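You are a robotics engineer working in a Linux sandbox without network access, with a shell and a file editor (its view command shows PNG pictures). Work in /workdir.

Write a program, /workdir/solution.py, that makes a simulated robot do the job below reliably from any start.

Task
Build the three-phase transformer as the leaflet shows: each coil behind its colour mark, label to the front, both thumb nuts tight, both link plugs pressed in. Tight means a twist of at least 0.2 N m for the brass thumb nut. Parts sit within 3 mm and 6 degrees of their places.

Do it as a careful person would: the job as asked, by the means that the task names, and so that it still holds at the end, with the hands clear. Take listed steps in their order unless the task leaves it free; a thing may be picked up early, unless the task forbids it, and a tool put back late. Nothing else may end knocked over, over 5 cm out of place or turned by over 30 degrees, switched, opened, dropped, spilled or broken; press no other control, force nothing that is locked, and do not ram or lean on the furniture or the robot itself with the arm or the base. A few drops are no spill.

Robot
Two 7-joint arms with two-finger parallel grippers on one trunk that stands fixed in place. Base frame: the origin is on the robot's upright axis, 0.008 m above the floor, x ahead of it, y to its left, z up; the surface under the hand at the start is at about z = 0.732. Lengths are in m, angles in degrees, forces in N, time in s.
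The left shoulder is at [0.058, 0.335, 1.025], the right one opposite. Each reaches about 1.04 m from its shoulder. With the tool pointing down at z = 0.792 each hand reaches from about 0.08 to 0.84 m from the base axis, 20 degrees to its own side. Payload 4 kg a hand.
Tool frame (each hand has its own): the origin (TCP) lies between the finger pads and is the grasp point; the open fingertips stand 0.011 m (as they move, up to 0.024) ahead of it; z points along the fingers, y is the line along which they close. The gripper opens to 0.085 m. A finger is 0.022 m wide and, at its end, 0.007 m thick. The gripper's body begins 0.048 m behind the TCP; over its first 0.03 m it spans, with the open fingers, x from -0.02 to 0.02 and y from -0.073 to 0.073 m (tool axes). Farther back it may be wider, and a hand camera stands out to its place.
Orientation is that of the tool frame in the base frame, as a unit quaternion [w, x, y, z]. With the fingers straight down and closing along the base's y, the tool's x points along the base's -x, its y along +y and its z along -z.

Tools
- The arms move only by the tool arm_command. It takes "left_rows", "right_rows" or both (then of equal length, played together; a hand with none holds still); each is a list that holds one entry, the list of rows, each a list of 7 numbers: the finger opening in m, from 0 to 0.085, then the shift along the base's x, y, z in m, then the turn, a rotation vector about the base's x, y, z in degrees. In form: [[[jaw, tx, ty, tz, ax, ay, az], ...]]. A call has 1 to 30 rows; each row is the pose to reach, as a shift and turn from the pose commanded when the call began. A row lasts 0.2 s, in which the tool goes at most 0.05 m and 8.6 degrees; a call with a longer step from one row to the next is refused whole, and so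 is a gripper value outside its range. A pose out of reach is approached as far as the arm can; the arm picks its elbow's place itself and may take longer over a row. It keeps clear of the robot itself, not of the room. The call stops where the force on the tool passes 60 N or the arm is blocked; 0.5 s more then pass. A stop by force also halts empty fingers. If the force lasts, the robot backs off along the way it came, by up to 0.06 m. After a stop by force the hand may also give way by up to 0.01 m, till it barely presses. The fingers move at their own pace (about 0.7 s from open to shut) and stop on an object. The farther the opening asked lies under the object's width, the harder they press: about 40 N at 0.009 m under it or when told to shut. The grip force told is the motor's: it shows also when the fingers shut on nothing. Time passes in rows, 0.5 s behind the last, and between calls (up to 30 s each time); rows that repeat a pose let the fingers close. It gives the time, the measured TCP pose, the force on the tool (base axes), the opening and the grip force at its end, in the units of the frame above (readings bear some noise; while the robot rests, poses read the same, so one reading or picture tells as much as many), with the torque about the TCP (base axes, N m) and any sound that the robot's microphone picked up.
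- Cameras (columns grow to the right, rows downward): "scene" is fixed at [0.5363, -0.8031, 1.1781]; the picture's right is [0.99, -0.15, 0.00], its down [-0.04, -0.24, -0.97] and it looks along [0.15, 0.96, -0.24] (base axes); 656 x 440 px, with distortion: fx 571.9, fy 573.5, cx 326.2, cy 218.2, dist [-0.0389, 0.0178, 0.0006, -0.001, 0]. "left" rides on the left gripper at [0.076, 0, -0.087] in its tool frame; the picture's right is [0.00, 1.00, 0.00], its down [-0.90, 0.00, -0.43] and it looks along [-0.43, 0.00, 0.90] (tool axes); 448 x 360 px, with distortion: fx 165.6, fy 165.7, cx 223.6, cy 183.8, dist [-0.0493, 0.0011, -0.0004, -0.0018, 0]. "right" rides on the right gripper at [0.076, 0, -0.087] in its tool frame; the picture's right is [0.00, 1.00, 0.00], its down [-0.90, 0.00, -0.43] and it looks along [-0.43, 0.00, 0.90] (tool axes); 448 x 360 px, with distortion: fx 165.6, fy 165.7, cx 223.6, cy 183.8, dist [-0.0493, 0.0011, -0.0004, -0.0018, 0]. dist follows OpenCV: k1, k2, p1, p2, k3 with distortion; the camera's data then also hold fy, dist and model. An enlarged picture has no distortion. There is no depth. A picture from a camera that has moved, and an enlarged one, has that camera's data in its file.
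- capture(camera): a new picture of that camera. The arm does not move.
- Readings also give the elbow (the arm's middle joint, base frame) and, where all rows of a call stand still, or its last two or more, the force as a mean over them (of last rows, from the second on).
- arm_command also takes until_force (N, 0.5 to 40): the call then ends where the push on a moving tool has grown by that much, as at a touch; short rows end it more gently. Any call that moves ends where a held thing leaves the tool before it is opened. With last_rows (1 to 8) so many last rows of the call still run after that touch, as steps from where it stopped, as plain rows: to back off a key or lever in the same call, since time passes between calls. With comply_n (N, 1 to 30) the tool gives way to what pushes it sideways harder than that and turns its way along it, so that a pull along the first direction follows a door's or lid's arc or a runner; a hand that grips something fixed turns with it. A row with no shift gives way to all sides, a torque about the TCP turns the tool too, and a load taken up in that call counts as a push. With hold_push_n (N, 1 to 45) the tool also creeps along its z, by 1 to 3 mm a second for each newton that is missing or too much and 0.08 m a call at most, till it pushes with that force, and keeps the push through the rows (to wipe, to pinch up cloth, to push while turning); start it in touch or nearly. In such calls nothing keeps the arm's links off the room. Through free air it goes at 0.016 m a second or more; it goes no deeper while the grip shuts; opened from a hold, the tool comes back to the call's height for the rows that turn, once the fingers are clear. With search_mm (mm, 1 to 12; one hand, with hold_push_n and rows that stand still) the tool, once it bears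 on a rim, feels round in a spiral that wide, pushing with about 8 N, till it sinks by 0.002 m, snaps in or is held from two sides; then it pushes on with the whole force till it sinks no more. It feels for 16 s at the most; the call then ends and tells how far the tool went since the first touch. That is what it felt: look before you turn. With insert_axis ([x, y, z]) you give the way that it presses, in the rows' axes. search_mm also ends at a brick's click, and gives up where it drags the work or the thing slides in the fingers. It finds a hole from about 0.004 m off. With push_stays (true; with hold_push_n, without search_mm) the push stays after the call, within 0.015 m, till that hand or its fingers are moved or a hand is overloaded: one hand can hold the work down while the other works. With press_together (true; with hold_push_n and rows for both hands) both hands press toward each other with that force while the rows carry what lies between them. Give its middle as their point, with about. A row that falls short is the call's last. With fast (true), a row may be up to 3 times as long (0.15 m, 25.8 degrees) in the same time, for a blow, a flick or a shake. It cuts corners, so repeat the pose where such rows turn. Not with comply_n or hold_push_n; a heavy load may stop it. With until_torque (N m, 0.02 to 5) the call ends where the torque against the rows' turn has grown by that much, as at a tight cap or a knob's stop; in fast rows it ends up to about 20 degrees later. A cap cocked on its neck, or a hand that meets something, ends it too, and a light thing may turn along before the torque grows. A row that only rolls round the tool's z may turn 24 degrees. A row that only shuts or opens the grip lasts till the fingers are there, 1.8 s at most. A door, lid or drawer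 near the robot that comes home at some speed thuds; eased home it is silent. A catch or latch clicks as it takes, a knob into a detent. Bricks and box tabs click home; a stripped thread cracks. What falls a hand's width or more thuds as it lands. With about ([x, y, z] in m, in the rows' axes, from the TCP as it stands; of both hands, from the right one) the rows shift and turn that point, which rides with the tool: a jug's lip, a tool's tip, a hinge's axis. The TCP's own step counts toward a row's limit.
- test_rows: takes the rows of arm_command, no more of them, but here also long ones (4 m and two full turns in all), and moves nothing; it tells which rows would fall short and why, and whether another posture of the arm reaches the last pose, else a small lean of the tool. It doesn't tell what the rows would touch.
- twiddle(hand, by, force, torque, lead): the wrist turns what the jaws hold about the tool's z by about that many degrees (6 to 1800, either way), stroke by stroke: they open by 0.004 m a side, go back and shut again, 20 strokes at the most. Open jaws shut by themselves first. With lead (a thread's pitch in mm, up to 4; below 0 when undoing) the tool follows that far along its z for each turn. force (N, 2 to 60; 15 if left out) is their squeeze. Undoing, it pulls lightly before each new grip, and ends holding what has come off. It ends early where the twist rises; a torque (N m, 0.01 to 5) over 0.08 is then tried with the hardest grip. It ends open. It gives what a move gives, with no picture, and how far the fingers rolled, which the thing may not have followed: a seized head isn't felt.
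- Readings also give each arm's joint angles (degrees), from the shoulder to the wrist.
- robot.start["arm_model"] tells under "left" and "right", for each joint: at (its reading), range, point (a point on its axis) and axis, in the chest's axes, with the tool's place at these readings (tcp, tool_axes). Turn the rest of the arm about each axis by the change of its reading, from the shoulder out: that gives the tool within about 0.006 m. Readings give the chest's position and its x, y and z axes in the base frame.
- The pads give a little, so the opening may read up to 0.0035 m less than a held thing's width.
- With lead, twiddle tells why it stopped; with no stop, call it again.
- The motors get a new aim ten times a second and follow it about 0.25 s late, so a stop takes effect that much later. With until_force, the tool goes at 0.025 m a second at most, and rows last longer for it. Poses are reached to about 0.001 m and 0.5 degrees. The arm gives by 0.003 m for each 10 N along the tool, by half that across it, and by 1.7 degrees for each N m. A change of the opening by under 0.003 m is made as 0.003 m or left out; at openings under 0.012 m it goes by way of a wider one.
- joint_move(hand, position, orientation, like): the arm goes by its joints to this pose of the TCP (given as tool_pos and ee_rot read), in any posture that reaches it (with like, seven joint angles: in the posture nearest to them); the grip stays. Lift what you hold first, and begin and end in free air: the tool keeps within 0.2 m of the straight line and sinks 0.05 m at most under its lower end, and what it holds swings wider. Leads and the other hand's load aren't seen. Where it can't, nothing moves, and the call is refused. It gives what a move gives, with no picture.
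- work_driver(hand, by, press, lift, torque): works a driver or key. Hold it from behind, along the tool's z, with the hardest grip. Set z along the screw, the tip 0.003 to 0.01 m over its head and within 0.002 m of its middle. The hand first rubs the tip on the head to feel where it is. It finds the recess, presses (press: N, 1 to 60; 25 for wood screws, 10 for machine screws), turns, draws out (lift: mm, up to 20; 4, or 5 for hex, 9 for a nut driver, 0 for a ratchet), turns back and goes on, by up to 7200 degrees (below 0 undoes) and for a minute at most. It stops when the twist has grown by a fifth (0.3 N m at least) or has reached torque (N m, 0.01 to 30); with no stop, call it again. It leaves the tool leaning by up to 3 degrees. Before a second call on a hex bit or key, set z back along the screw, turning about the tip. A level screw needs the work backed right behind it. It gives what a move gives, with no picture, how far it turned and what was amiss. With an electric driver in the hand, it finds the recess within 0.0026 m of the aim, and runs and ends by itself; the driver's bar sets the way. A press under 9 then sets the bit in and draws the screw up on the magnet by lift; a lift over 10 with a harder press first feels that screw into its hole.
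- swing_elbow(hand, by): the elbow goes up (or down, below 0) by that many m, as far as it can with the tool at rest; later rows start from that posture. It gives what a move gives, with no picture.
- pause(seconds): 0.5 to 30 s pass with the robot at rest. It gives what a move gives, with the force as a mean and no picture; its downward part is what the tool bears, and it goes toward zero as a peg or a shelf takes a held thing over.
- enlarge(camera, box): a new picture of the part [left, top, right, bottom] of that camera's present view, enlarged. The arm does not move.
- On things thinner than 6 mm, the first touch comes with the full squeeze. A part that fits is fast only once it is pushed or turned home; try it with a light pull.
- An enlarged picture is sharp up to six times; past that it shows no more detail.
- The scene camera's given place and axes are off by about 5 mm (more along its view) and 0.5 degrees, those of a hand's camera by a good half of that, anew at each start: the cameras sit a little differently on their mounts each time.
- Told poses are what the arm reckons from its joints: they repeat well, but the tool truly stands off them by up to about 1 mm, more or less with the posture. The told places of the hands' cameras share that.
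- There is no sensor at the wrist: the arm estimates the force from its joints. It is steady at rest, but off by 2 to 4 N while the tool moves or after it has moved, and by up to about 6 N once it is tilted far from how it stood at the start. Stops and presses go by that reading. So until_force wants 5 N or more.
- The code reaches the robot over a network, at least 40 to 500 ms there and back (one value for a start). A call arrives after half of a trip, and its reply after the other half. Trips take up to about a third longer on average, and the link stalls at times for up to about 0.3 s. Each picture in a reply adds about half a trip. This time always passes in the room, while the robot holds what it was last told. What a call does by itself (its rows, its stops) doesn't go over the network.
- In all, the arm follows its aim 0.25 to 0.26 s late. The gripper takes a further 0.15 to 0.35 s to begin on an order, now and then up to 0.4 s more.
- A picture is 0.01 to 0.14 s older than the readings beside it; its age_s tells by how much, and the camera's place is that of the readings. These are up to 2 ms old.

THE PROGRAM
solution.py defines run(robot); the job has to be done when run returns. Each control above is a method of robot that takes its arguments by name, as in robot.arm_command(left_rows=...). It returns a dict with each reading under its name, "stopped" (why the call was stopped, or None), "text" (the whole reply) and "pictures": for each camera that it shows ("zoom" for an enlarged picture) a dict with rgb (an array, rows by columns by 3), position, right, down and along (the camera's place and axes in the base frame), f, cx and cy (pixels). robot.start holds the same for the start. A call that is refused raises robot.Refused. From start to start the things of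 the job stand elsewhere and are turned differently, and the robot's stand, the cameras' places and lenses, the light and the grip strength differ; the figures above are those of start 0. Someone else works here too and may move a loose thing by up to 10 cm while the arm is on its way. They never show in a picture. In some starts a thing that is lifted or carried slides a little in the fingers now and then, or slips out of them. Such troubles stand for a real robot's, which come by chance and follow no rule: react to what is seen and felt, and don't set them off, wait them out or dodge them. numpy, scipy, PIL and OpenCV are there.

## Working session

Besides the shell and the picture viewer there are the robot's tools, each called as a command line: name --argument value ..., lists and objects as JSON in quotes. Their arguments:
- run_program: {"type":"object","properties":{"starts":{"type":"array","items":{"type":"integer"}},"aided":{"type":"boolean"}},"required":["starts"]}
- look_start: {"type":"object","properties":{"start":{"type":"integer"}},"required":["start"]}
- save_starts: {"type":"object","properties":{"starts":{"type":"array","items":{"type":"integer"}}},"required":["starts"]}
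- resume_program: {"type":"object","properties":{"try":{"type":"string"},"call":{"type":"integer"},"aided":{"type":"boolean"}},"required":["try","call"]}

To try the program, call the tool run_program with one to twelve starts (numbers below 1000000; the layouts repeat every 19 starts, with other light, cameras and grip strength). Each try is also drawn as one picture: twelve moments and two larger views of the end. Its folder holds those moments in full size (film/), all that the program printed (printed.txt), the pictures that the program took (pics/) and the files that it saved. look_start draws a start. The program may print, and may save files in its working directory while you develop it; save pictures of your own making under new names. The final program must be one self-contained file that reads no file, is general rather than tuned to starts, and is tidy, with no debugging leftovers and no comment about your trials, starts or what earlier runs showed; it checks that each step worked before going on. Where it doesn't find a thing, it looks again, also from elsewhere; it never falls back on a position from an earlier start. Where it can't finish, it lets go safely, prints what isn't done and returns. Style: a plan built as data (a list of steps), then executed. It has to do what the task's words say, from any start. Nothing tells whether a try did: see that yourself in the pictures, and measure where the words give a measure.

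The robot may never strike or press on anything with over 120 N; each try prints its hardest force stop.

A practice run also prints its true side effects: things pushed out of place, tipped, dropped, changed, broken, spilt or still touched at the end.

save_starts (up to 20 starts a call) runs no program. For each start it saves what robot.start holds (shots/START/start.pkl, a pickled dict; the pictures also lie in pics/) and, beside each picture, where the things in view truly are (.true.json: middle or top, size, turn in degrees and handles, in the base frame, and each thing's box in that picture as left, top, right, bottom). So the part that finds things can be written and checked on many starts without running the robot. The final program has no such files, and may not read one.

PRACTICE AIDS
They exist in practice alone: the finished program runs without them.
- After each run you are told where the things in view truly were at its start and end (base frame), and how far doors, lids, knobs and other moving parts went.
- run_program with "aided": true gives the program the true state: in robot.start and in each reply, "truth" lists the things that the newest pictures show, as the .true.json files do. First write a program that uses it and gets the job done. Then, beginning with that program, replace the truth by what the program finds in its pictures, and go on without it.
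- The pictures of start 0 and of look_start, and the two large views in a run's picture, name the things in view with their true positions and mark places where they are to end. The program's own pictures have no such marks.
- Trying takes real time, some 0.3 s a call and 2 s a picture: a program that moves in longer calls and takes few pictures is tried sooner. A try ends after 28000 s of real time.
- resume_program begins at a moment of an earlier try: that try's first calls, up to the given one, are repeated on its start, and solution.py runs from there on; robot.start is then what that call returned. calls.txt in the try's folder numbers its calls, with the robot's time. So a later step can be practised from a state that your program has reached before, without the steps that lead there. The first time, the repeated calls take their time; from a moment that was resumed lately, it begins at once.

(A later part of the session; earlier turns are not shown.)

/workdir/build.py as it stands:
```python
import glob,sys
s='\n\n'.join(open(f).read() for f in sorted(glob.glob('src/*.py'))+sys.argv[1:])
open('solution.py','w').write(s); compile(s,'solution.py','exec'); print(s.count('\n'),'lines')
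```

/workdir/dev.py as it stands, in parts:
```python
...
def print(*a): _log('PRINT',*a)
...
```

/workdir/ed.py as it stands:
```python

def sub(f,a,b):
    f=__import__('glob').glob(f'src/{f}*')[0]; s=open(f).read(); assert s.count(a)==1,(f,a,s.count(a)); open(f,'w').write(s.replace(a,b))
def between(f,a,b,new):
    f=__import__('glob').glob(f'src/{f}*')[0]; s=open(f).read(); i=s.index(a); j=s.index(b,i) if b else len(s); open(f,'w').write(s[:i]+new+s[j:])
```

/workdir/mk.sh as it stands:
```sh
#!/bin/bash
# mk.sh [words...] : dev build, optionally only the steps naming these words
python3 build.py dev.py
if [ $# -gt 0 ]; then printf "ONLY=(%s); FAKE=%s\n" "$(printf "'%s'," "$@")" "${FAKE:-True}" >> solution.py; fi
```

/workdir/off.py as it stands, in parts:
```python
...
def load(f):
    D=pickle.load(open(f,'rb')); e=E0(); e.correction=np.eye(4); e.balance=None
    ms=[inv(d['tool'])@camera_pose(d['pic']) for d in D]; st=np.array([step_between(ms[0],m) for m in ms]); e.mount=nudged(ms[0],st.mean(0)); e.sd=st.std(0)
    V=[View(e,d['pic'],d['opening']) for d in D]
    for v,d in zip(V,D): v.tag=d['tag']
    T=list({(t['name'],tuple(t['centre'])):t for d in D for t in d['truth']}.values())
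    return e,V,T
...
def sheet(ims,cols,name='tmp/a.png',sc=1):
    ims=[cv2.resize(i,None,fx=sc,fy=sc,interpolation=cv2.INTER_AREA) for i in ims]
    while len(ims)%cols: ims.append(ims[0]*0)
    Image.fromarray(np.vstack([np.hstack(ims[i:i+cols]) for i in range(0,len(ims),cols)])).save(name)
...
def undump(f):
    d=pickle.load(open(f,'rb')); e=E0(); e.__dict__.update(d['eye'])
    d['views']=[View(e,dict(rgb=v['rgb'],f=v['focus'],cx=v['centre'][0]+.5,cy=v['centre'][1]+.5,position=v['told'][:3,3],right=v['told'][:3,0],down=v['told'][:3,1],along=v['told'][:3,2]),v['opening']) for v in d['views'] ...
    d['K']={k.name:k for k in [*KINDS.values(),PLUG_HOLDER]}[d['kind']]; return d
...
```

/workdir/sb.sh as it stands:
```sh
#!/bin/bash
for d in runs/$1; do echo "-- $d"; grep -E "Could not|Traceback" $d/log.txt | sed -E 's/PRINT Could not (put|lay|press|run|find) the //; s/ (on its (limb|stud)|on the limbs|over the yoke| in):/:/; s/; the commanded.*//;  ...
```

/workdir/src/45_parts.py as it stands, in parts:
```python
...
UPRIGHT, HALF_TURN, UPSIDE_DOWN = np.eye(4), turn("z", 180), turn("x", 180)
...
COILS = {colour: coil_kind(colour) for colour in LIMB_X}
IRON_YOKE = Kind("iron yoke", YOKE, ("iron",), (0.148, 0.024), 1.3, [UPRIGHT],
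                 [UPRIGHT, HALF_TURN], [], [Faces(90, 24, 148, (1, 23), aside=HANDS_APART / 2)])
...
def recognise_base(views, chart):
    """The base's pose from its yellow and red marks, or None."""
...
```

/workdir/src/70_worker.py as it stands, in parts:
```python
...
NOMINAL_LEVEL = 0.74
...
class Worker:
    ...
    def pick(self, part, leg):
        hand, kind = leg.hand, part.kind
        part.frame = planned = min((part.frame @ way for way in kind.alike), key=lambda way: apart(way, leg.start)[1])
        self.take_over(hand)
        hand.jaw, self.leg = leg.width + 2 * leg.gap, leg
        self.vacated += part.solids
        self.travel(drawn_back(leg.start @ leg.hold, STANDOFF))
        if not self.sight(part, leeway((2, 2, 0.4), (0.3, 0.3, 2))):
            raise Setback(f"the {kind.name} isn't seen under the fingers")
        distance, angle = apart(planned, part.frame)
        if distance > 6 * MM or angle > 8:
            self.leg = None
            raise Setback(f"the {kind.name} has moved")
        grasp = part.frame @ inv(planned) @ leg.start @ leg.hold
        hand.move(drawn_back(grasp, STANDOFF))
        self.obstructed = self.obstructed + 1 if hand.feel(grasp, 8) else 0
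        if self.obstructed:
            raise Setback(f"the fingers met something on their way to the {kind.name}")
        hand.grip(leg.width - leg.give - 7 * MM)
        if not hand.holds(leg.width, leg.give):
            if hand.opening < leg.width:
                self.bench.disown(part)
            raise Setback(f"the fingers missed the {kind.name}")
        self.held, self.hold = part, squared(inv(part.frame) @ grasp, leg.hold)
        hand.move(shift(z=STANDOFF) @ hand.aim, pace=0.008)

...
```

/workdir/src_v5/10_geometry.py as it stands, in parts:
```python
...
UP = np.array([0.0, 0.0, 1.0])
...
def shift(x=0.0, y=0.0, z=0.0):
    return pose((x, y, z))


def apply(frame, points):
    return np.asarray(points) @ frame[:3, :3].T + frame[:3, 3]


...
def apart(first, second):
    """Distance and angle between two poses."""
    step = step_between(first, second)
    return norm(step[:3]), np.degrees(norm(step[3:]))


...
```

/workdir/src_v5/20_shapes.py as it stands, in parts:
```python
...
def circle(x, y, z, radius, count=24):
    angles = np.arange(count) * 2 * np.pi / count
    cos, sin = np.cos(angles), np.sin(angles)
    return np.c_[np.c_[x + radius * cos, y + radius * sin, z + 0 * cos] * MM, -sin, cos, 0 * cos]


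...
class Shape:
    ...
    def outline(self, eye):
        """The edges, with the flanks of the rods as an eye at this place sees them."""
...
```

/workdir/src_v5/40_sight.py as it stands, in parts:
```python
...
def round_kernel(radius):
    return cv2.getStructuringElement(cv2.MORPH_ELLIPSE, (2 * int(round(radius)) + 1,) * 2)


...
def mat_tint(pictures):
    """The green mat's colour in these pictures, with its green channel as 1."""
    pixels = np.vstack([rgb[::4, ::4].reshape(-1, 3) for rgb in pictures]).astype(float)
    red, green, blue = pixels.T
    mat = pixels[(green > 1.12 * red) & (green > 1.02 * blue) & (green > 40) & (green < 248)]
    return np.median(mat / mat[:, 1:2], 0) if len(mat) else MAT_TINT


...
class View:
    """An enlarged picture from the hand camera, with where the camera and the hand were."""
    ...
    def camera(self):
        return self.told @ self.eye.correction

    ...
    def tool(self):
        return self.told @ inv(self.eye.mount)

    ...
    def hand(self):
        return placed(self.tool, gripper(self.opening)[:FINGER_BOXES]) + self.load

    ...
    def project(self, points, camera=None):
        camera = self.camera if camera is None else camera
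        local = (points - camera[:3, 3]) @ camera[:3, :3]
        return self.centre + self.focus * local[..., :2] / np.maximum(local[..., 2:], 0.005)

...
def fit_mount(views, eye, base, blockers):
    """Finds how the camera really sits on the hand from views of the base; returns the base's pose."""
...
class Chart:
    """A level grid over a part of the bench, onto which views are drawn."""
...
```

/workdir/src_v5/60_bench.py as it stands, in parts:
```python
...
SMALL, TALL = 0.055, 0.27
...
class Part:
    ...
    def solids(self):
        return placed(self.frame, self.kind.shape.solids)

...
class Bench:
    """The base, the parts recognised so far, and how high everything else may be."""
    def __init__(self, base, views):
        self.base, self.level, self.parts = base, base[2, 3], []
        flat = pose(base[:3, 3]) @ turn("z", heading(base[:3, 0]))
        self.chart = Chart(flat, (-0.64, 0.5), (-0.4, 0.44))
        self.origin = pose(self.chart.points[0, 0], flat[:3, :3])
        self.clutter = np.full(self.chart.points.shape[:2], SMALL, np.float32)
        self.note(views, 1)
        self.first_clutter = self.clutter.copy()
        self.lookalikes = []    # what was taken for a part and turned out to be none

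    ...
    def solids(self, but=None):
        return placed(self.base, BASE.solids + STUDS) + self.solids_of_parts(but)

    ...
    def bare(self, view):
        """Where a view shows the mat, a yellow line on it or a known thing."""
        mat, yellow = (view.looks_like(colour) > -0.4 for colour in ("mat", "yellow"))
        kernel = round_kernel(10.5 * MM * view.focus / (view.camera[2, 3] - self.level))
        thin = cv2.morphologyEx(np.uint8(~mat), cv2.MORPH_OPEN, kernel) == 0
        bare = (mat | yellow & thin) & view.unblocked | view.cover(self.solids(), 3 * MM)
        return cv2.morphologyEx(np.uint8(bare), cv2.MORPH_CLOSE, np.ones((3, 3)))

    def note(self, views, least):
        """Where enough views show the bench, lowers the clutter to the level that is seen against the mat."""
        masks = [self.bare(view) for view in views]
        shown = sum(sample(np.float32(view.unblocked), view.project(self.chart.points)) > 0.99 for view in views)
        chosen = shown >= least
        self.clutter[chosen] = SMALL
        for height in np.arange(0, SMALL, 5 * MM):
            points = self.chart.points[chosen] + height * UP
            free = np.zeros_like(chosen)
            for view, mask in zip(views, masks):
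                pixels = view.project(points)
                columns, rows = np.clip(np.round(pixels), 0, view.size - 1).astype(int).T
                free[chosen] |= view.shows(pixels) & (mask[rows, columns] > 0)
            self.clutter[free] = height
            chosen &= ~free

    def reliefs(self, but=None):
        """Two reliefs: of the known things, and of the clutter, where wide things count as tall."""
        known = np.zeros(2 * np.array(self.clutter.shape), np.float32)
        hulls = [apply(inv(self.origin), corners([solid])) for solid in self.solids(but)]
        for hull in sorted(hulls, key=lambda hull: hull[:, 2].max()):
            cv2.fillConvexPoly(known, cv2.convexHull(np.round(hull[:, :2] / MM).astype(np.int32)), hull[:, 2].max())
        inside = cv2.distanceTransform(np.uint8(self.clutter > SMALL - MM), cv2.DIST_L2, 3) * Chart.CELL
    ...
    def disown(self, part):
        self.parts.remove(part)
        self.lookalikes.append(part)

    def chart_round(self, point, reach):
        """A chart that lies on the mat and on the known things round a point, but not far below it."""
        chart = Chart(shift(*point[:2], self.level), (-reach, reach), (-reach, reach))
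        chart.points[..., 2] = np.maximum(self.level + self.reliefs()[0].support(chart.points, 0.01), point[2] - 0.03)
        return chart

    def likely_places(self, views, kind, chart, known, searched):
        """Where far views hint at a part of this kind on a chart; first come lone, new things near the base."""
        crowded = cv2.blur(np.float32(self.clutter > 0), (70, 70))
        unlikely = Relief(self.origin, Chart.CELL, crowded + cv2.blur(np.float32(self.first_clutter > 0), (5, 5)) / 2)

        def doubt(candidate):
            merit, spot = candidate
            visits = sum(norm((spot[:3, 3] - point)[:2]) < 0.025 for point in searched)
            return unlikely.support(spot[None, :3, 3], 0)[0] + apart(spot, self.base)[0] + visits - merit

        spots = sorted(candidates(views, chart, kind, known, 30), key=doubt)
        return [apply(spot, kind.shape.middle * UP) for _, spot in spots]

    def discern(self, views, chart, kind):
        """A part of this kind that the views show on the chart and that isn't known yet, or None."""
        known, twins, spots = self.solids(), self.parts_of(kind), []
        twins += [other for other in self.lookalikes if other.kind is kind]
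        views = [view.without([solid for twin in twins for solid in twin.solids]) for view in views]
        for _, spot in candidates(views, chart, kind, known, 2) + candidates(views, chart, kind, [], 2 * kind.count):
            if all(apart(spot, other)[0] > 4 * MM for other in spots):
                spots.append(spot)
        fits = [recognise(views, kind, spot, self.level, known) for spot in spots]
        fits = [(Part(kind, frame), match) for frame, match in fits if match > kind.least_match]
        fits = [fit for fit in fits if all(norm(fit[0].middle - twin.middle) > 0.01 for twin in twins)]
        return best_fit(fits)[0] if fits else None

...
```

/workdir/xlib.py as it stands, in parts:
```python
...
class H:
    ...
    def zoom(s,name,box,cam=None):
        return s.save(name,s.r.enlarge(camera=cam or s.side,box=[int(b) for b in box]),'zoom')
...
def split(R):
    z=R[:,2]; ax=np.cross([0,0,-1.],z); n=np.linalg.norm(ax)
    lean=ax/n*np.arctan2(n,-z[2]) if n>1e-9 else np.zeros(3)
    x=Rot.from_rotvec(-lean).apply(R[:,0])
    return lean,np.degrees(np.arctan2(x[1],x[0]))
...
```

View /workdir/tmp/a.png

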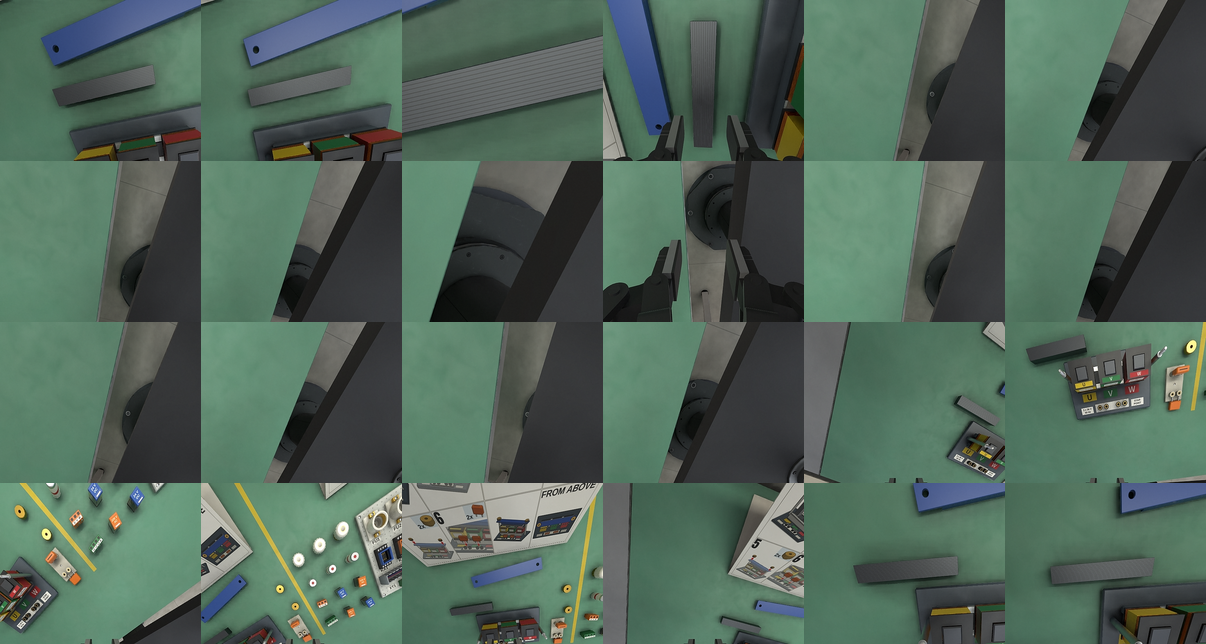

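```bash
cd /workdir && python3 - <<'E'
from ed import *
sub('60','''        self.clutter = np.full(self.chart.points.shape[:2], SMALL, np.float32)
''','''        self.clutter, self.outline = np.full(self.chart.points.shape[:2], SMALL, np.float32), None
''')
sub('60','''            chosen &= ~free
''','''            chosen &= ~free
        mat = cv2.morphologyEx(np.uint8(self.clutter == 0), cv2.MORPH_OPEN, round_kernel(0.012 / Chart.CELL))
        self.outline = cv2.convexHull(np.float32(self.chart.points[mat > 0][:, :2]))

    def over_mat(self, point):
        """Whether a point is within the outline of the mat, as far as that has been seen."""
        return cv2.pointPolygonTest(self.outline, point[:2].tolist(), False) >= 0
''')
sub('60','''        return [apply(spot, kind.shape.middle * UP) for _, spot in spots]''','''        return [apply(spot, kind.shape.middle * UP) for _, spot in spots if self.over_mat(spot[:3, 3])]''')
sub('60','''        fits = [fit for fit in fits if all(norm(fit[0].middle - twin.middle) > 0.01 for twin in twins)]
''','''        fits = [(part, match) for part, match in fits
                if self.over_mat(part.middle) and all(norm(part.middle - twin.middle) > 0.01 for twin in twins)]
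''')
sub('70','''            if hand.opening < leg.width:
                self.bench.disown(part)''','''            if hand.opening < leg.width and any(apart(grasp, tool)[0] < 0.05 for tool in self.mishaps):
                self.bench.disown(part)''')
E
cat >> off.py <<'E'
def replay(run,opening=.085):
    """eye, picture getter and bench of a try without dumps"""
    e=undump(sorted(glob.glob('runs/053_start655102/rec_*'))[0])['views'][0].eye; e.correction=np.eye(4)
    fs=sorted(glob.glob(f'runs/{run}/pics/*zoom.png'),key=lambda f:int(f.split('/')[-1].split('_')[0]))
    def V(*idx):
        return [View(e,json.load(open(fs[i-1][:-3]+'json'))|dict(rgb=np.array(Image.open(fs[i-1]).convert('RGB'))),opening) for i in idx]
    o=V(1,2,3,4,5,6); e.tint=mat_tint([v.rgb for v in o]); base=recognise_base(o,Chart(shift(z=NOMINAL_LEVEL),(.2,1.05),(-.4,.9)))
    c=V(7,8,9,10,11,12); e.tint=mat_tint([v.rgb for v in c])
    return e,V,Bench(fit_mount(c,e,base,[]),o)
E
cat > t23.py <<'E'
from off import *
ims=[]
for r in sorted(glob.glob('runs/05[012]_*')):
    r=r[5:]
    try: e,V,b=replay(r)
    except Exception as x: print(r,x); continue
    im=np.uint8(np.dstack([b.clutter/SMALL*200]*3)); P=apply(inv(b.origin),np.c_[b.outline[:,0],np.full(len(b.outline),b.level)])[:,:2]/Chart.CELL
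    cv2.polylines(im,[np.int32(P)],True,(255,0,0),3); ims.append(im[::-1].copy())
    if r=='052_start1020':
        for k in COILS: print(k,'at red:',bool(b.discern(V(16,17),b.chart_round(np.array([.508,.463,.76]),.075),COILS[k])),'at yellow:',bool(b.discern(V(13,14),b.chart_round(np.array([.587,.461,.76]),.03),COILS[k])))
    if r=='052_start1025':
        print(np.array(b.likely_places(V(1,2,3,4,5,6),IRON_YOKE,b.chart,b.solids(),[])[:5]))
sheet(ims,6,sc=.38)
E
python3 t23.py
```

```text
yellow at red: False at yellow: True
green at red: False at yellow: False
red at red: True at yellow: False
[[ 0.68  0.27  0.75]
 [ 0.6  -0.27  0.75]
 [ 0.72 -0.26  0.75]
 [ 0.85  0.17  0.75]
 [ 0.94  0.46  0.75]]
```

View /workdir/tmp/a.png

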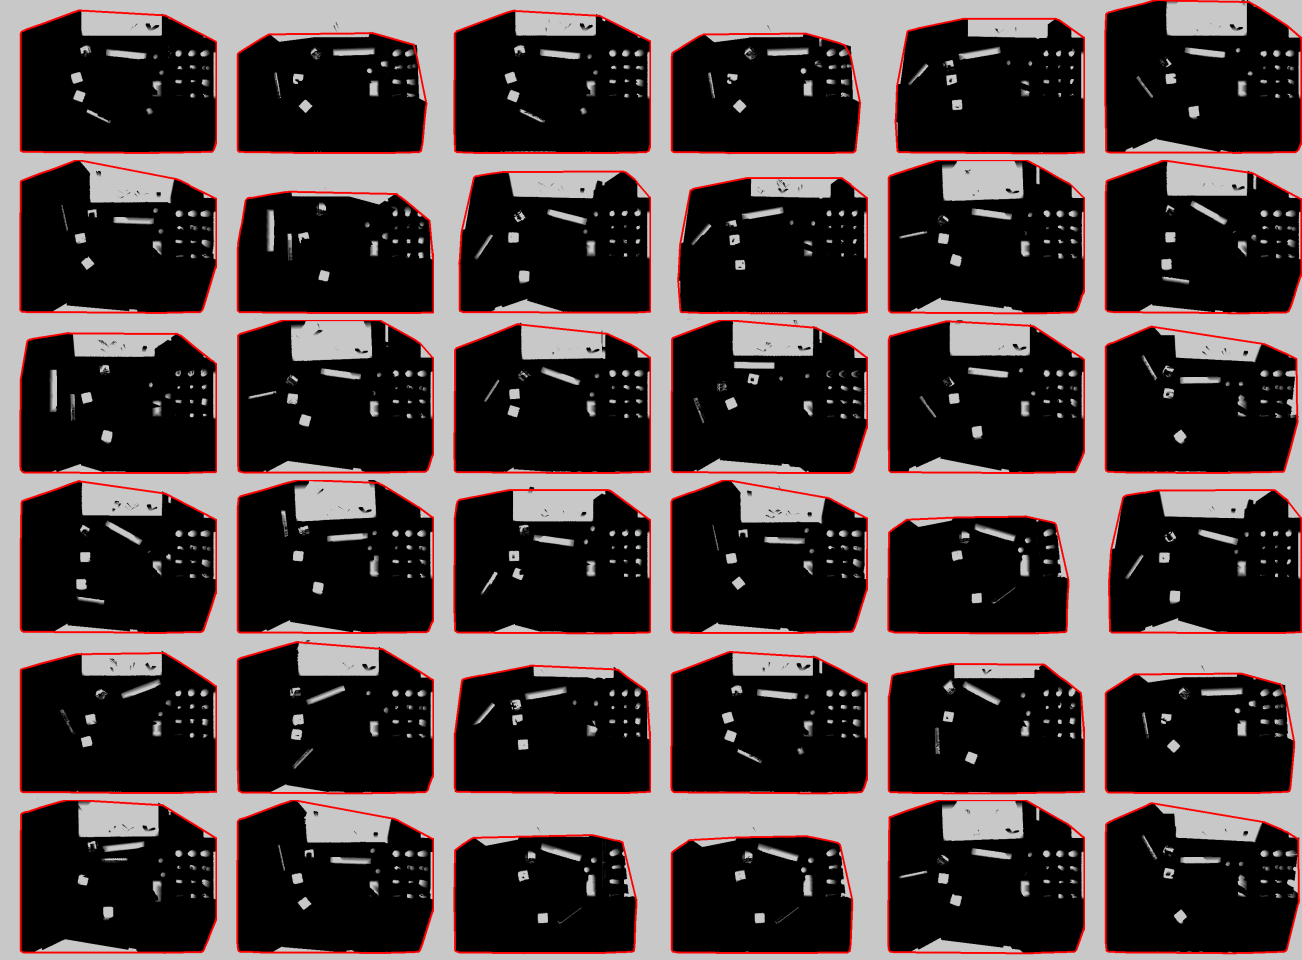

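```bash
cd /workdir && cat > t24.py <<'E'
from off import *
e,V,b=replay('052_start1025')
vs=V(1,2,3,47,49,52); ims=[]
P=np.c_[b.outline[:,0],np.full(len(b.outline),b.level)]; Q=np.vstack([np.linspace(P[i-1],P[i],300) for i in range(len(P))])
for v in vs:
    im=v.rgb.copy(); im[b.bare(v)==0]//=2
    for q in v.project(Q):
        if abs(q).max()<2000: cv2.circle(im,tuple(np.int32(q).tolist()),1,(255,0,0),-1)
    ims.append(im); print(v.camera[:3,3],v.tool[:3,3])
sheet(ims,3)
E
python3 t24.py
```

```text
[0.5  0.6  1.14] [0.43 0.56 1.05]
[0.5  0.3  1.14] [0.42 0.31 1.05]
[0.5  0.   1.14] [0.44 0.05 1.05]
[ 0.17 -0.05  1.  ] [0.13 0.02 0.91]
[ 0.18 -0.17  1.  ] [ 0.15 -0.1   0.91]
[ 0.23 -0.22  0.92] [ 0.21 -0.16  0.83]
```

View /workdir/tmp/a.png

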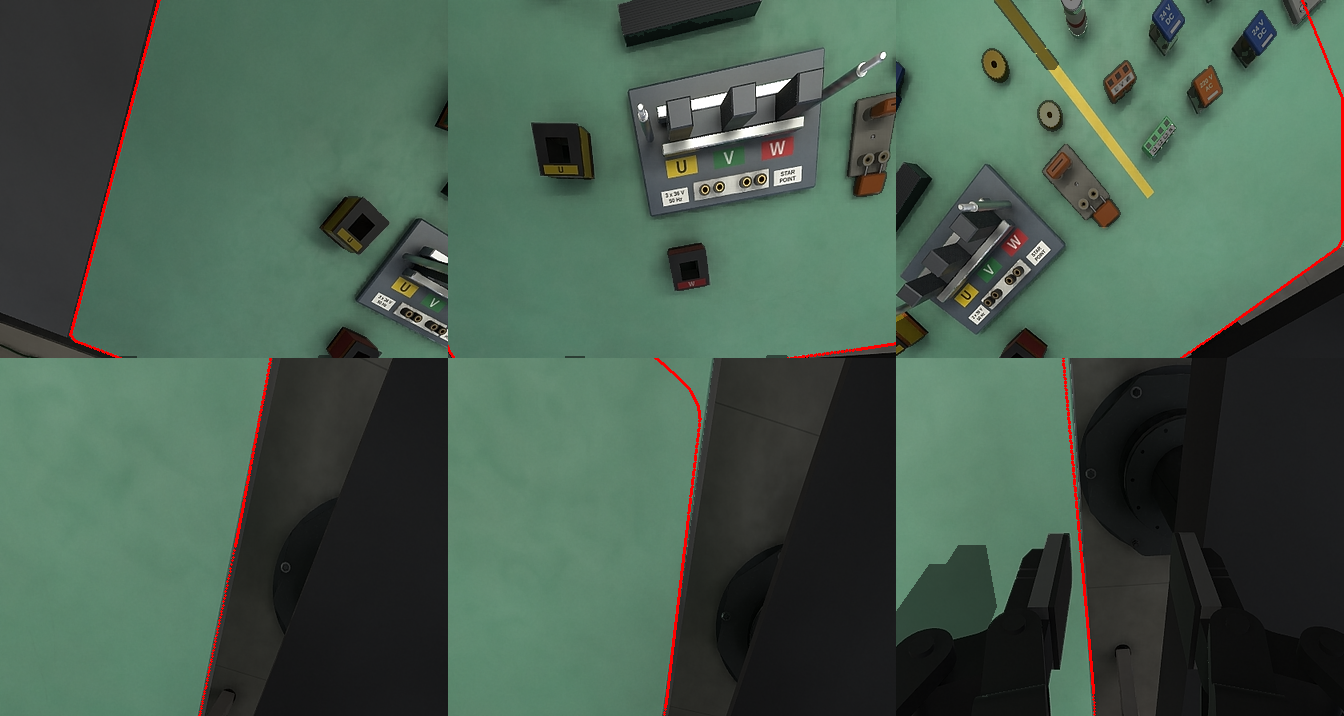

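```bash
cd /workdir && python3 - <<'E'
import glob,re,numpy as np,collections
for K in ('iron yoke','clamp bar','coil','thumb nut'):
    T=collections.defaultdict(list);F=collections.defaultdict(list)
    for f in glob.glob('/workdir/runs/0[345]*/log.txt'):
        for l in open(f):
            m=re.search(r'recognise \w* ?'+K+r' (\S+) col (\S+) at \[(.*?)\] err \[(.*?)\] dyaw (\S+) tilt (\d+)/(\S+)',l)
            if m:
                e=np.linalg.norm(np.array(m[4].split(),float)); key=(f.split('/')[-2],l.split(']')[0]); r=(float(m[1]),float(m[2]),round(float(e)),int(m[6]),*key)
                if e<3: T[key].append(r)
                elif e>40: F[key].append(r)
    T=sorted(max(v) for v in T.values()); F=sorted(max(v) for v in F.values())
    print(K,len(T),len(F),np.percentile([t[0] for t in T],[5,10,25,50]))
    print('  true',[t for t in T if t[0]>.8][:5]); print('  false',F[-6:])
E
./mk.sh
```

```text
iron yoke 90 55 [1.59 1.62 1.66 1.69]
  true [(1.24, 0.35, 1, 0, '036_start12', '[499 p133 t1038'), (1.58, 0.72, 0, 0, '034_start304', '[125 p44 t213'), (1.58, 0.73, 1, 0, '030_start0', '[44 p14 t49'), (1.58, 0.74, 1, 0, '035_start0', '[44 p14 t50'), (1.59, 0.71, 1, 0, '034_start311', '[148 p49 t298')]
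  false [(1.78, 0.95, 78, 0, '036_start12', '[673 p177 t1358'), (1.79, 0.95, 76, 0, '036_start12', '[806 p204 t1643'), (1.8, 0.93, 77, 0, '036_start12', '[615 p165 t1238'), (1.8, 0.95, 77, 0, '036_start12', '[688 p180 t1392'), (1.81, 0.93, 75, 0, '036_start12', '[892 p222 t1819'), (1.86, 1.0, 185, 0, '036_start6', '[539 p151 t906')]
clamp bar 149 10 [1.71 1.72 1.79 1.86]
  true [(1.38, 0.62, 1, 0, '043_start409', '[199 p69 t296'), (1.46, 0.85, 1, 92, '034_start308', '[354 p104 t663'), (1.52, 0.73, 1, 180, '036_start4', '[406 p109 t686'), (1.66, 0.84, 1, 90, '034_start308', '[747 p188 t1516'), (1.68, 0.91, 1, 90, '034_start308', '[821 p204 t1668')]
  false [(1.76, 0.96, 60, 180, '030_start201', '[136 p38 t207'), (1.77, 0.95, 58, 180, '031_start0', '[190 p48 t306'), (1.85, 0.97, 56, 180, '031_start3', '[191 p48 t319'), (1.85, 0.99, 521, 0, '035_start201', '[231 p60 t386'), (1.89, 0.95, 74, 180, '034_start308', '[1022 p248 t2120'), (1.89, 0.96, 57, 180, '034_start308', '[1002 p244 t2069')]
coil 214 71 [1.3065 1.35   1.43   1.495 ]
  true [(0.82, 0.01, 1, 90, '036_start13', '[160 p45 t297'), (0.9, 0.08, 0, 0, '043_start399', '[55 p17 t72'), (1.13, 0.25, 0, 90, '036_start1', '[218 p58 t363'), (1.16, 0.46, 3, 16, '036_start9', '[208 p57 t399'), (1.18, 0.24, 1, 90, '036_start1', '[117 p31 t177')]
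  false [(0.93, 0.03, 109, 149, '050_start509', '[44 p14 t59'), (1.22, 0.32, 90, 0, '050_start574', '[44 p14 t54'), (1.35, 0.37, 61, 0, '036_start13', '[107 p30 t183'), (1.62, 0.68, 71, 180, '036_start9', '[582 p174 t1041'), (1.67, 0.71, 120, 180, '036_start4', '[159 p45 t247'), (1.7, 0.72, 347, 180, '036_start6', '[109 p30 t156')]
thumb nut 133 298 [0.732 0.888 1.49  1.57 ]
  true [(0.82, 0.0, 1, 3, '036_start9', '[944 p279 t1859'), (0.84, 0.15, 1, 0, '043_start403', '[1293 p421 t3729'), (0.86, 0.19, 1, 0, '043_start403', '[1157 p380 t3355'), (0.88, 0.0, 0, 0, '043_start403', '[1144 p376 t3307'), (0.92, 0.0, 0, 0, '043_start403', '[592 p198 t1684')]
  false [(1.35, 0.8, 271, 81, '043_start403', '[784 p260 t2269'), (1.45, 0.83, 155, 180, '036_start12', '[1298 p366 t2557'), (1.53, 0.93, 65, 180, '036_start13', '[420 p116 t828'), (1.6, 0.96, 64, 180, '036_start12', '[1326 p373 t2644'), (1.6, 0.99, 48, 180, '036_start12', '[1371 p383 t2759'), (1.63, 0.88, 119, 79, '036_start2', '[417 p111 t680')]
2201 lines
```

run_program --starts '[1020,1025,655102,1024]' --aided true

```text
start 1020: the program ran to its end; ended at 1235 s after 401 calls; force stops 0; side effects: none; picture: runs/054_start1020/film.png
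truly, at the start (base frame, m): yellow coil middle [0.587, 0.461, 0.76], turned -79.0 degrees; green coil middle [0.726, 0.49, 0.76], turned -77.0 degrees; red coil middle [0.508, 0.463, 0.76], turned -93.0 degrees; iron yoke middle [0.389, 0.419, 0.746], turned -38.0 degrees; clamp bar middle [0.726, 0.332, 0.741], turned -63.0 degrees; brass thumb nut middle [0.758, 0.108, 0.742], turned -107.0 degrees; link plug middle [0.551, 0.06, 0.76], turned -85.0 degrees; brass thumb nut middle [0.678, 0.01, 0.742], turned -81.0 degrees; link plug middle [0.601, 0.064, 0.76], turned -85.0 degrees; green terminal block middle [0.551, -0.054, 0.749], turned -79.0 degrees; transformer base middle [0.584, 0.249, 0.801], turned -85.0 degrees; orange plug-in relay middle [0.557, -0.119, 0.754], turned -91.0 degrees; orange terminal block middle [0.623, -0.047, 0.749], turned -92.0 degrees; blue plug-in relay middle [0.563, -0.183, 0.754], turned -77.0 degrees; blue plug-in relay middle [0.629, -0.113, 0.754], turned -80.0 degrees
truly, at the end (base frame, m): yellow coil middle [0.598, 0.312, 0.798], turned -85.0 degrees; green coil middle [0.603, 0.25, 0.798], turned -84.0 degrees; red coil middle [0.61, 0.188, 0.798], turned -85.0 degrees; iron yoke middle [0.604, 0.25, 0.84], turned -85.0 degrees; clamp bar middle [0.604, 0.25, 0.849], turned -85.0 degrees; brass thumb nut middle [0.595, 0.347, 0.865], turned 115.0 degrees; link plug middle [0.536, 0.217, 0.77], turned 95.0 degrees; brass thumb nut middle [0.613, 0.154, 0.865], turned 50.0 degrees; link plug middle [0.532, 0.271, 0.77], turned -85.0 degrees; green practice plug middle [0.114, 0.672, 0.74], turned 5.0 degrees
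[401 p130 t1235] PRINT The transformer is built. | setbacks 1 real 1207

start 1025: the program ran to its end; ended at 1235 s after 425 calls; force stops 0; side effects: none; picture: runs/054_start1025/film.png
truly, at the start (base frame, m): yellow coil middle [0.561, 0.427, 0.762], turned -95.0 degrees; green coil middle [0.742, 0.39, 0.762], turned -74.0 degrees; red coil middle [0.407, 0.281, 0.762], turned -84.0 degrees; iron yoke middle [0.682, 0.266, 0.748], turned 95.0 degrees; clamp bar middle [0.754, 0.228, 0.744], turned -79.0 degrees; brass thumb nut middle [0.625, 0.012, 0.744], turned -82.0 degrees; link plug middle [0.501, 0.028, 0.745], turned -87.0 degrees; brass thumb nut middle [0.697, 0.03, 0.744], turned -104.0 degrees; link plug middle [0.575, 0.038, 0.763], turned -85.0 degrees; transformer base middle [0.56, 0.222, 0.804], turned -85.0 degrees; green terminal block middle [0.525, -0.079, 0.751], turned -79.0 degrees; orange plug-in relay middle [0.53, -0.145, 0.757], turned -91.0 degrees; orange terminal block middle [0.596, -0.073, 0.751], turned -92.0 degrees; blue plug-in relay middle [0.536, -0.209, 0.757], turned -77.0 degrees; blue plug-in relay middle [0.602, -0.139, 0.757], turned -80.0 degrees; orange plug-in relay middle [0.607, -0.203, 0.757], turned -95.0 degrees
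truly, at the end (base frame, m): yellow coil middle [0.575, 0.286, 0.8], turned -85.0 degrees; green coil middle [0.58, 0.224, 0.8], turned -85.0 degrees; red coil middle [0.585, 0.162, 0.8], turned -85.0 degrees; iron yoke middle [0.578, 0.224, 0.842], turned 94.0 degrees; clamp bar middle [0.579, 0.224, 0.852], turned -86.0 degrees; brass thumb nut middle [0.588, 0.127, 0.867], turned -4.0 degrees; link plug middle [0.512, 0.191, 0.773], turned 95.0 degrees; brass thumb nut middle [0.572, 0.321, 0.867], turned -149.0 degrees; link plug middle [0.508, 0.246, 0.773], turned -85.0 degrees; blue plug-in relay middle [0.536, -0.209, 0.757], turned -77.0 degrees
[425 p142 t1235] PRINT The transformer is built. | setbacks 1 real 1304

start 655102: the program ran to its end; ended at 1072 s after 407 calls; force stops 0; side effects: none; picture: runs/054_start655102/film.png
truly, at the start (base frame, m): yellow coil middle [0.565, 0.49, 0.768], turned -94.0 degrees; green coil middle [0.657, 0.499, 0.768], turned -124.0 degrees; red coil middle [0.456, 0.418, 0.768], turned -103.0 degrees; iron yoke middle [0.577, 0.649, 0.754], turned 105.0 degrees; clamp bar middle [0.708, 0.245, 0.749], turned -95.0 degrees; brass thumb nut middle [0.618, 0.068, 0.75], turned 151.0 degrees; link plug middle [0.513, 0.058, 0.768], turned -87.0 degrees; brass thumb nut middle [0.715, 0.044, 0.75], turned -89.0 degrees; link plug middle [0.563, 0.061, 0.768], turned -87.0 degrees; green terminal block middle [0.509, -0.055, 0.757], turned -81.0 degrees; orange plug-in relay middle [0.513, -0.121, 0.762], turned -93.0 degrees; blue plug-in relay middle [0.517, -0.185, 0.762], turned -79.0 degrees; orange terminal block middle [0.581, -0.051, 0.757], turned -94.0 degrees; blue plug-in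 relay middle [0.585, -0.117, 0.762], turned -82.0 degrees; transformer base middle [0.552, 0.246, 0.809], turned -87.0 degrees; orange plug-in relay middle [0.588, -0.181, 0.762], turned -97.0 degrees
truly, at the end (base frame, m): yellow coil middle [0.569, 0.309, 0.806], turned -86.0 degrees; green coil middle [0.573, 0.247, 0.806], turned -87.0 degrees; red coil middle [0.575, 0.185, 0.806], turned -87.0 degrees; iron yoke middle [0.573, 0.246, 0.848], turned -87.0 degrees; clamp bar middle [0.573, 0.247, 0.857], turned -87.0 degrees; brass thumb nut middle [0.567, 0.344, 0.873], turned -68.0 degrees; link plug middle [0.504, 0.216, 0.778], turned 93.0 degrees; brass thumb nut middle [0.578, 0.15, 0.873], turned 76.0 degrees; link plug middle [0.501, 0.269, 0.778], turned -87.0 degrees; transformer base middle [0.552, 0.246, 0.809], turned -87.0 degrees; green practice plug middle [0.098, 0.685, 0.748], turned 3.0 degrees
[407 p131 t1072] PRINT The transformer is built. | setbacks 1 real 1149

start 1024: the program ran to its end; ended at 1263 s after 431 calls; force stops 0; side effects: none; picture: runs/054_start1024/film.png
truly, at the start (base frame, m): yellow coil middle [0.749, 0.332, 0.768], turned 164.0 degrees; green coil middle [0.86, 0.212, 0.768], turned -60.0 degrees; red coil middle [0.601, 0.32, 0.768], turned -144.0 degrees; iron yoke middle [0.731, 0.443, 0.754], turned 0.0 degrees; clamp bar middle [0.835, 0.021, 0.75], turned -99.0 degrees; brass thumb nut middle [0.723, -0.044, 0.75], turned -105.0 degrees; link plug middle [0.602, -0.045, 0.769], turned -101.0 degrees; brass thumb nut middle [0.746, -0.122, 0.75], turned -74.0 degrees; link plug middle [0.651, -0.054, 0.769], turned -101.0 degrees; green terminal block middle [0.572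, -0.155, 0.757], turned -95.0 degrees; orange plug-in relay middle [0.559, -0.219, 0.763], turned -107.0 degrees; blue plug-in relay middle [0.548, -0.282, 0.763], turned -93.0 degrees; orange terminal block middle [0.642, -0.168, 0.757], turned -108.0 degrees; blue plug-in relay middle [0.63, -0.233, 0.763], turned -96.0 degrees; orange plug-in relay middle [0.619, -0.296, 0.763], turned -111.0 degrees; fuse cartridge middle [0.714, -0.183, 0.767], turned -101.0 degrees
truly, at the end (base frame, m): yellow coil middle [0.717, 0.185, 0.806], turned -100.0 degrees; green coil middle [0.705, 0.123, 0.806], turned -100.0 degrees; red coil middle [0.694, 0.062, 0.806], turned -100.0 degrees; iron yoke middle [0.705, 0.123, 0.848], turned -100.0 degrees; clamp bar middle [0.705, 0.123, 0.858], turned -100.0 degrees; brass thumb nut middle [0.723, 0.219, 0.873], turned 169.0 degrees; link plug middle [0.641, 0.163, 0.779], turned 79.0 degrees; brass thumb nut middle [0.687, 0.028, 0.873], turned 126.0 degrees; link plug middle [0.631, 0.11, 0.779], turned -101.0 degrees; green practice plug middle [0.349, 0.663, 0.749], turned -11.0 degrees; blue plug-in relay middle [0.548, -0.282, 0.763], turned -93.0 degrees; orange plug-in relay middle [0.619, -0.296, 0.763], turned -111.0 degrees; orange plug-in relay middle [0.559, -0.219, 0.763], turned -107.0 degrees
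[431 p134 t1263] PRINT The transformer is built. | setbacks 0 real 1256
```

```bash
cd /workdir && ./sb.sh '054_*' 170; python3 - <<'E'
import glob,re,numpy as np
F=[];G=[]
for f in glob.glob('/workdir/runs/0[345]*/log.txt'):
    for l in open(f):
        m=re.search(r'recognise iron yoke (\S+) col (\S+) at \[(.*?)\]',l)
        if m and 1.0<float(m[1])<1.55: F.append((float(m[1]),float(m[2]),m[3],f.split('/')[-2],re.search(r'err \[.*?\]|$',l)[0]))
        m=re.search(r'follow iron yoke (\S+) col (\S+).*err \[(.*?)\]',l)
        if m and np.linalg.norm(np.array(m[3].split(),float))<3: G.append(float(m[1]))
for r in sorted(F)[-16:]: print(r)
print(sorted(G)[:15],len(G))
E
grep -h "recognise .* coil" runs/054_*/log.txt | cut -c1-130
```

```text
-- runs/054_start1020
[51 p15] yellow coil: MEE (row 7 : the held thing left the tool
-- runs/054_start1024
-- runs/054_start1025
[162 p56] clamp bar: MEE (row 4 : the held thing left the tool
-- runs/054_start655102
[137 p46] yoke: the fingers missed the iron yoke
(1.24, 0.35, '668.8 644.2 744.8', '036_start12', 'err [-0.2  0.2  0.8]')
(1.24, 0.94, '637.3 204.5 760.8', '036_start6', 'err [ 252.3 -178.5    8.8]')
(1.24, 0.96, '529.6 804.1 758.6', '036_start4', 'err [-52.4 542.1 -79.4]')
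(1.25, 0.77, '619.  210.3 775.9', '034_start322', 'err [-63.  -55.7  16.9]')
(1.26, 0.95, '621.3 245.  751.8', '036_start4', 'err [ 39.3 -17.  -86.2]')
(1.28, 0.91, '639.1 249.1 774.7', '036_start2', 'err [ 32.1 -12.9 -67.3]')
(1.32, 0.95, '614.4 285.5 751. ', '036_start4', 'err [ 32.4  23.5 -87. ]')
(1.33, 0.98, '638.1 188.  757.8', '036_start6', 'err [ 253.1 -195.     5.8]')
(1.42, 0.96, '635.8 187.1 757. ', '036_start6', 'err [ 250.8 -195.9    5. ]')
(1.42, 0.99, '623.8 295.7 746.2', '036_start12', 'err [-24.2 -12.3 -91.8]')
(1.47, 0.93, '686.8 283.4 766. ', '036_start12', 'err [ 37.8 -25.6 -72. ]')
(1.47, 0.95, '615.3 250.7 766.7', '054_start1025', 'err [-66.7 -15.3  18.7]')
(1.47, 0.97, '640.1 299.2 786.1', '036_start12', 'err [ -7.9  -8.8 -51.9]')
(1.49, 0.99, '629.  299.3 763.2', '036_start12', 'err [-19.   -8.7 -74.8]')
(1.5, 0.94, '688.8 279.9 755. ', '036_start12', 'err [ 40.8 -28.1 -83. ]')
(1.52, 0.81, '688.8 281.2 768.8', '036_start12', 'err [ 40.8 -26.8 -69.2]')
[1.28, 1.28, 1.3, 1.31, 1.32, 1.35, 1.36, 1.36, 1.37, 1.38, 1.42, 1.42, 1.42, 1.43, 1.43] 277
[44 p14 t71] recognise yellow coil 1.50 col 0.58 at [586.3 461.  759. ] err [-0.7  0.  -1. ] dyaw 0 tilt 0/0
[44 p14 t71] recognise yellow coil 1.03 col 0.27 at [497.8 463.4 769. ] err [-89.2   2.4   9. ] dyaw -14 tilt 27/0
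[59 p17 t107] recognise yellow coil 1.50 col 0.55 at [602.5 473.9 759.3] err [-0.5 -0.1 -0.7] dyaw 0 tilt 0/0
[86 p27 t159] recognise green coil 1.54 col 0.56 at [725.4 489.3 759.4] err [-0.6 -0.7 -0.6] dyaw -1 tilt 0/0
[113 p37 t215] recognise red coil 1.45 col 0.55 at [507.7 463.  759.3] err [-0.3 -0.  -0.7] dyaw -0 tilt 0/0
[49 p14 t76] recognise yellow coil 1.50 col 0.61 at [748.4 332.4 768.3] err [-0.6  0.4  0.3] dyaw -0 tilt 0/0
[49 p14 t76] recognise yellow coil 0.22 col 0.27 at [719.9 199.4 787.4] err [ -29.1 -132.6   19.4] dyaw -175 tilt 129/0
[77 p24 t127] recognise green coil 1.50 col 0.55 at [859.  211.9 768.3] err [-1.  -0.1  0.3] dyaw -0 tilt 0/0
[105 p34 t186] recognise red coil 1.40 col 0.44 at [600.8 320.7 768.3] err [-0.2  0.7  0.3] dyaw -0 tilt 0/0
[44 p14 t54] recognise yellow coil 1.51 col 0.56 at [560.8 426.  761.9] err [-0.2 -1.  -0.1] dyaw -0 tilt 0/0
[71 p24 t99] recognise green coil 1.53 col 0.57 at [741.9 388.9 762. ] err [-0.1 -1.1  0. ] dyaw -0 tilt 0/0
[98 p34 t153] recognise red coil 1.62 col 0.64 at [406.1 280.8 762. ] err [-0.9 -0.2 -0. ] dyaw -0 tilt 0/0
[49 p14 t65] recognise yellow coil 1.39 col 0.55 at [564.  489.8 766.6] err [-1.  -0.2 -1.4] dyaw -0 tilt 0/0
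[76 p24 t108] recognise green coil 1.42 col 0.51 at [656.6 498.5 767. ] err [-0.4 -0.5 -1. ] dyaw -0 tilt 0/0
[103 p34 t151] recognise red coil 1.37 col 0.54 at [455.7 417.6 766.8] err [-0.3 -0.4 -1.2] dyaw -0 tilt 0/0
```

```bash
cd /workdir && python3 - <<'E'
from ed import *
sub('45','(0.148, 0.024), 1.3, [UPRIGHT]','(0.148, 0.024), 1.42, [UPRIGHT]')
E
rm -rf src_v6; cp -r src src_v6; rm -rf runs/01[6-9]_* runs/02*_*; ./mk.sh
```

```text
2201 lines
```

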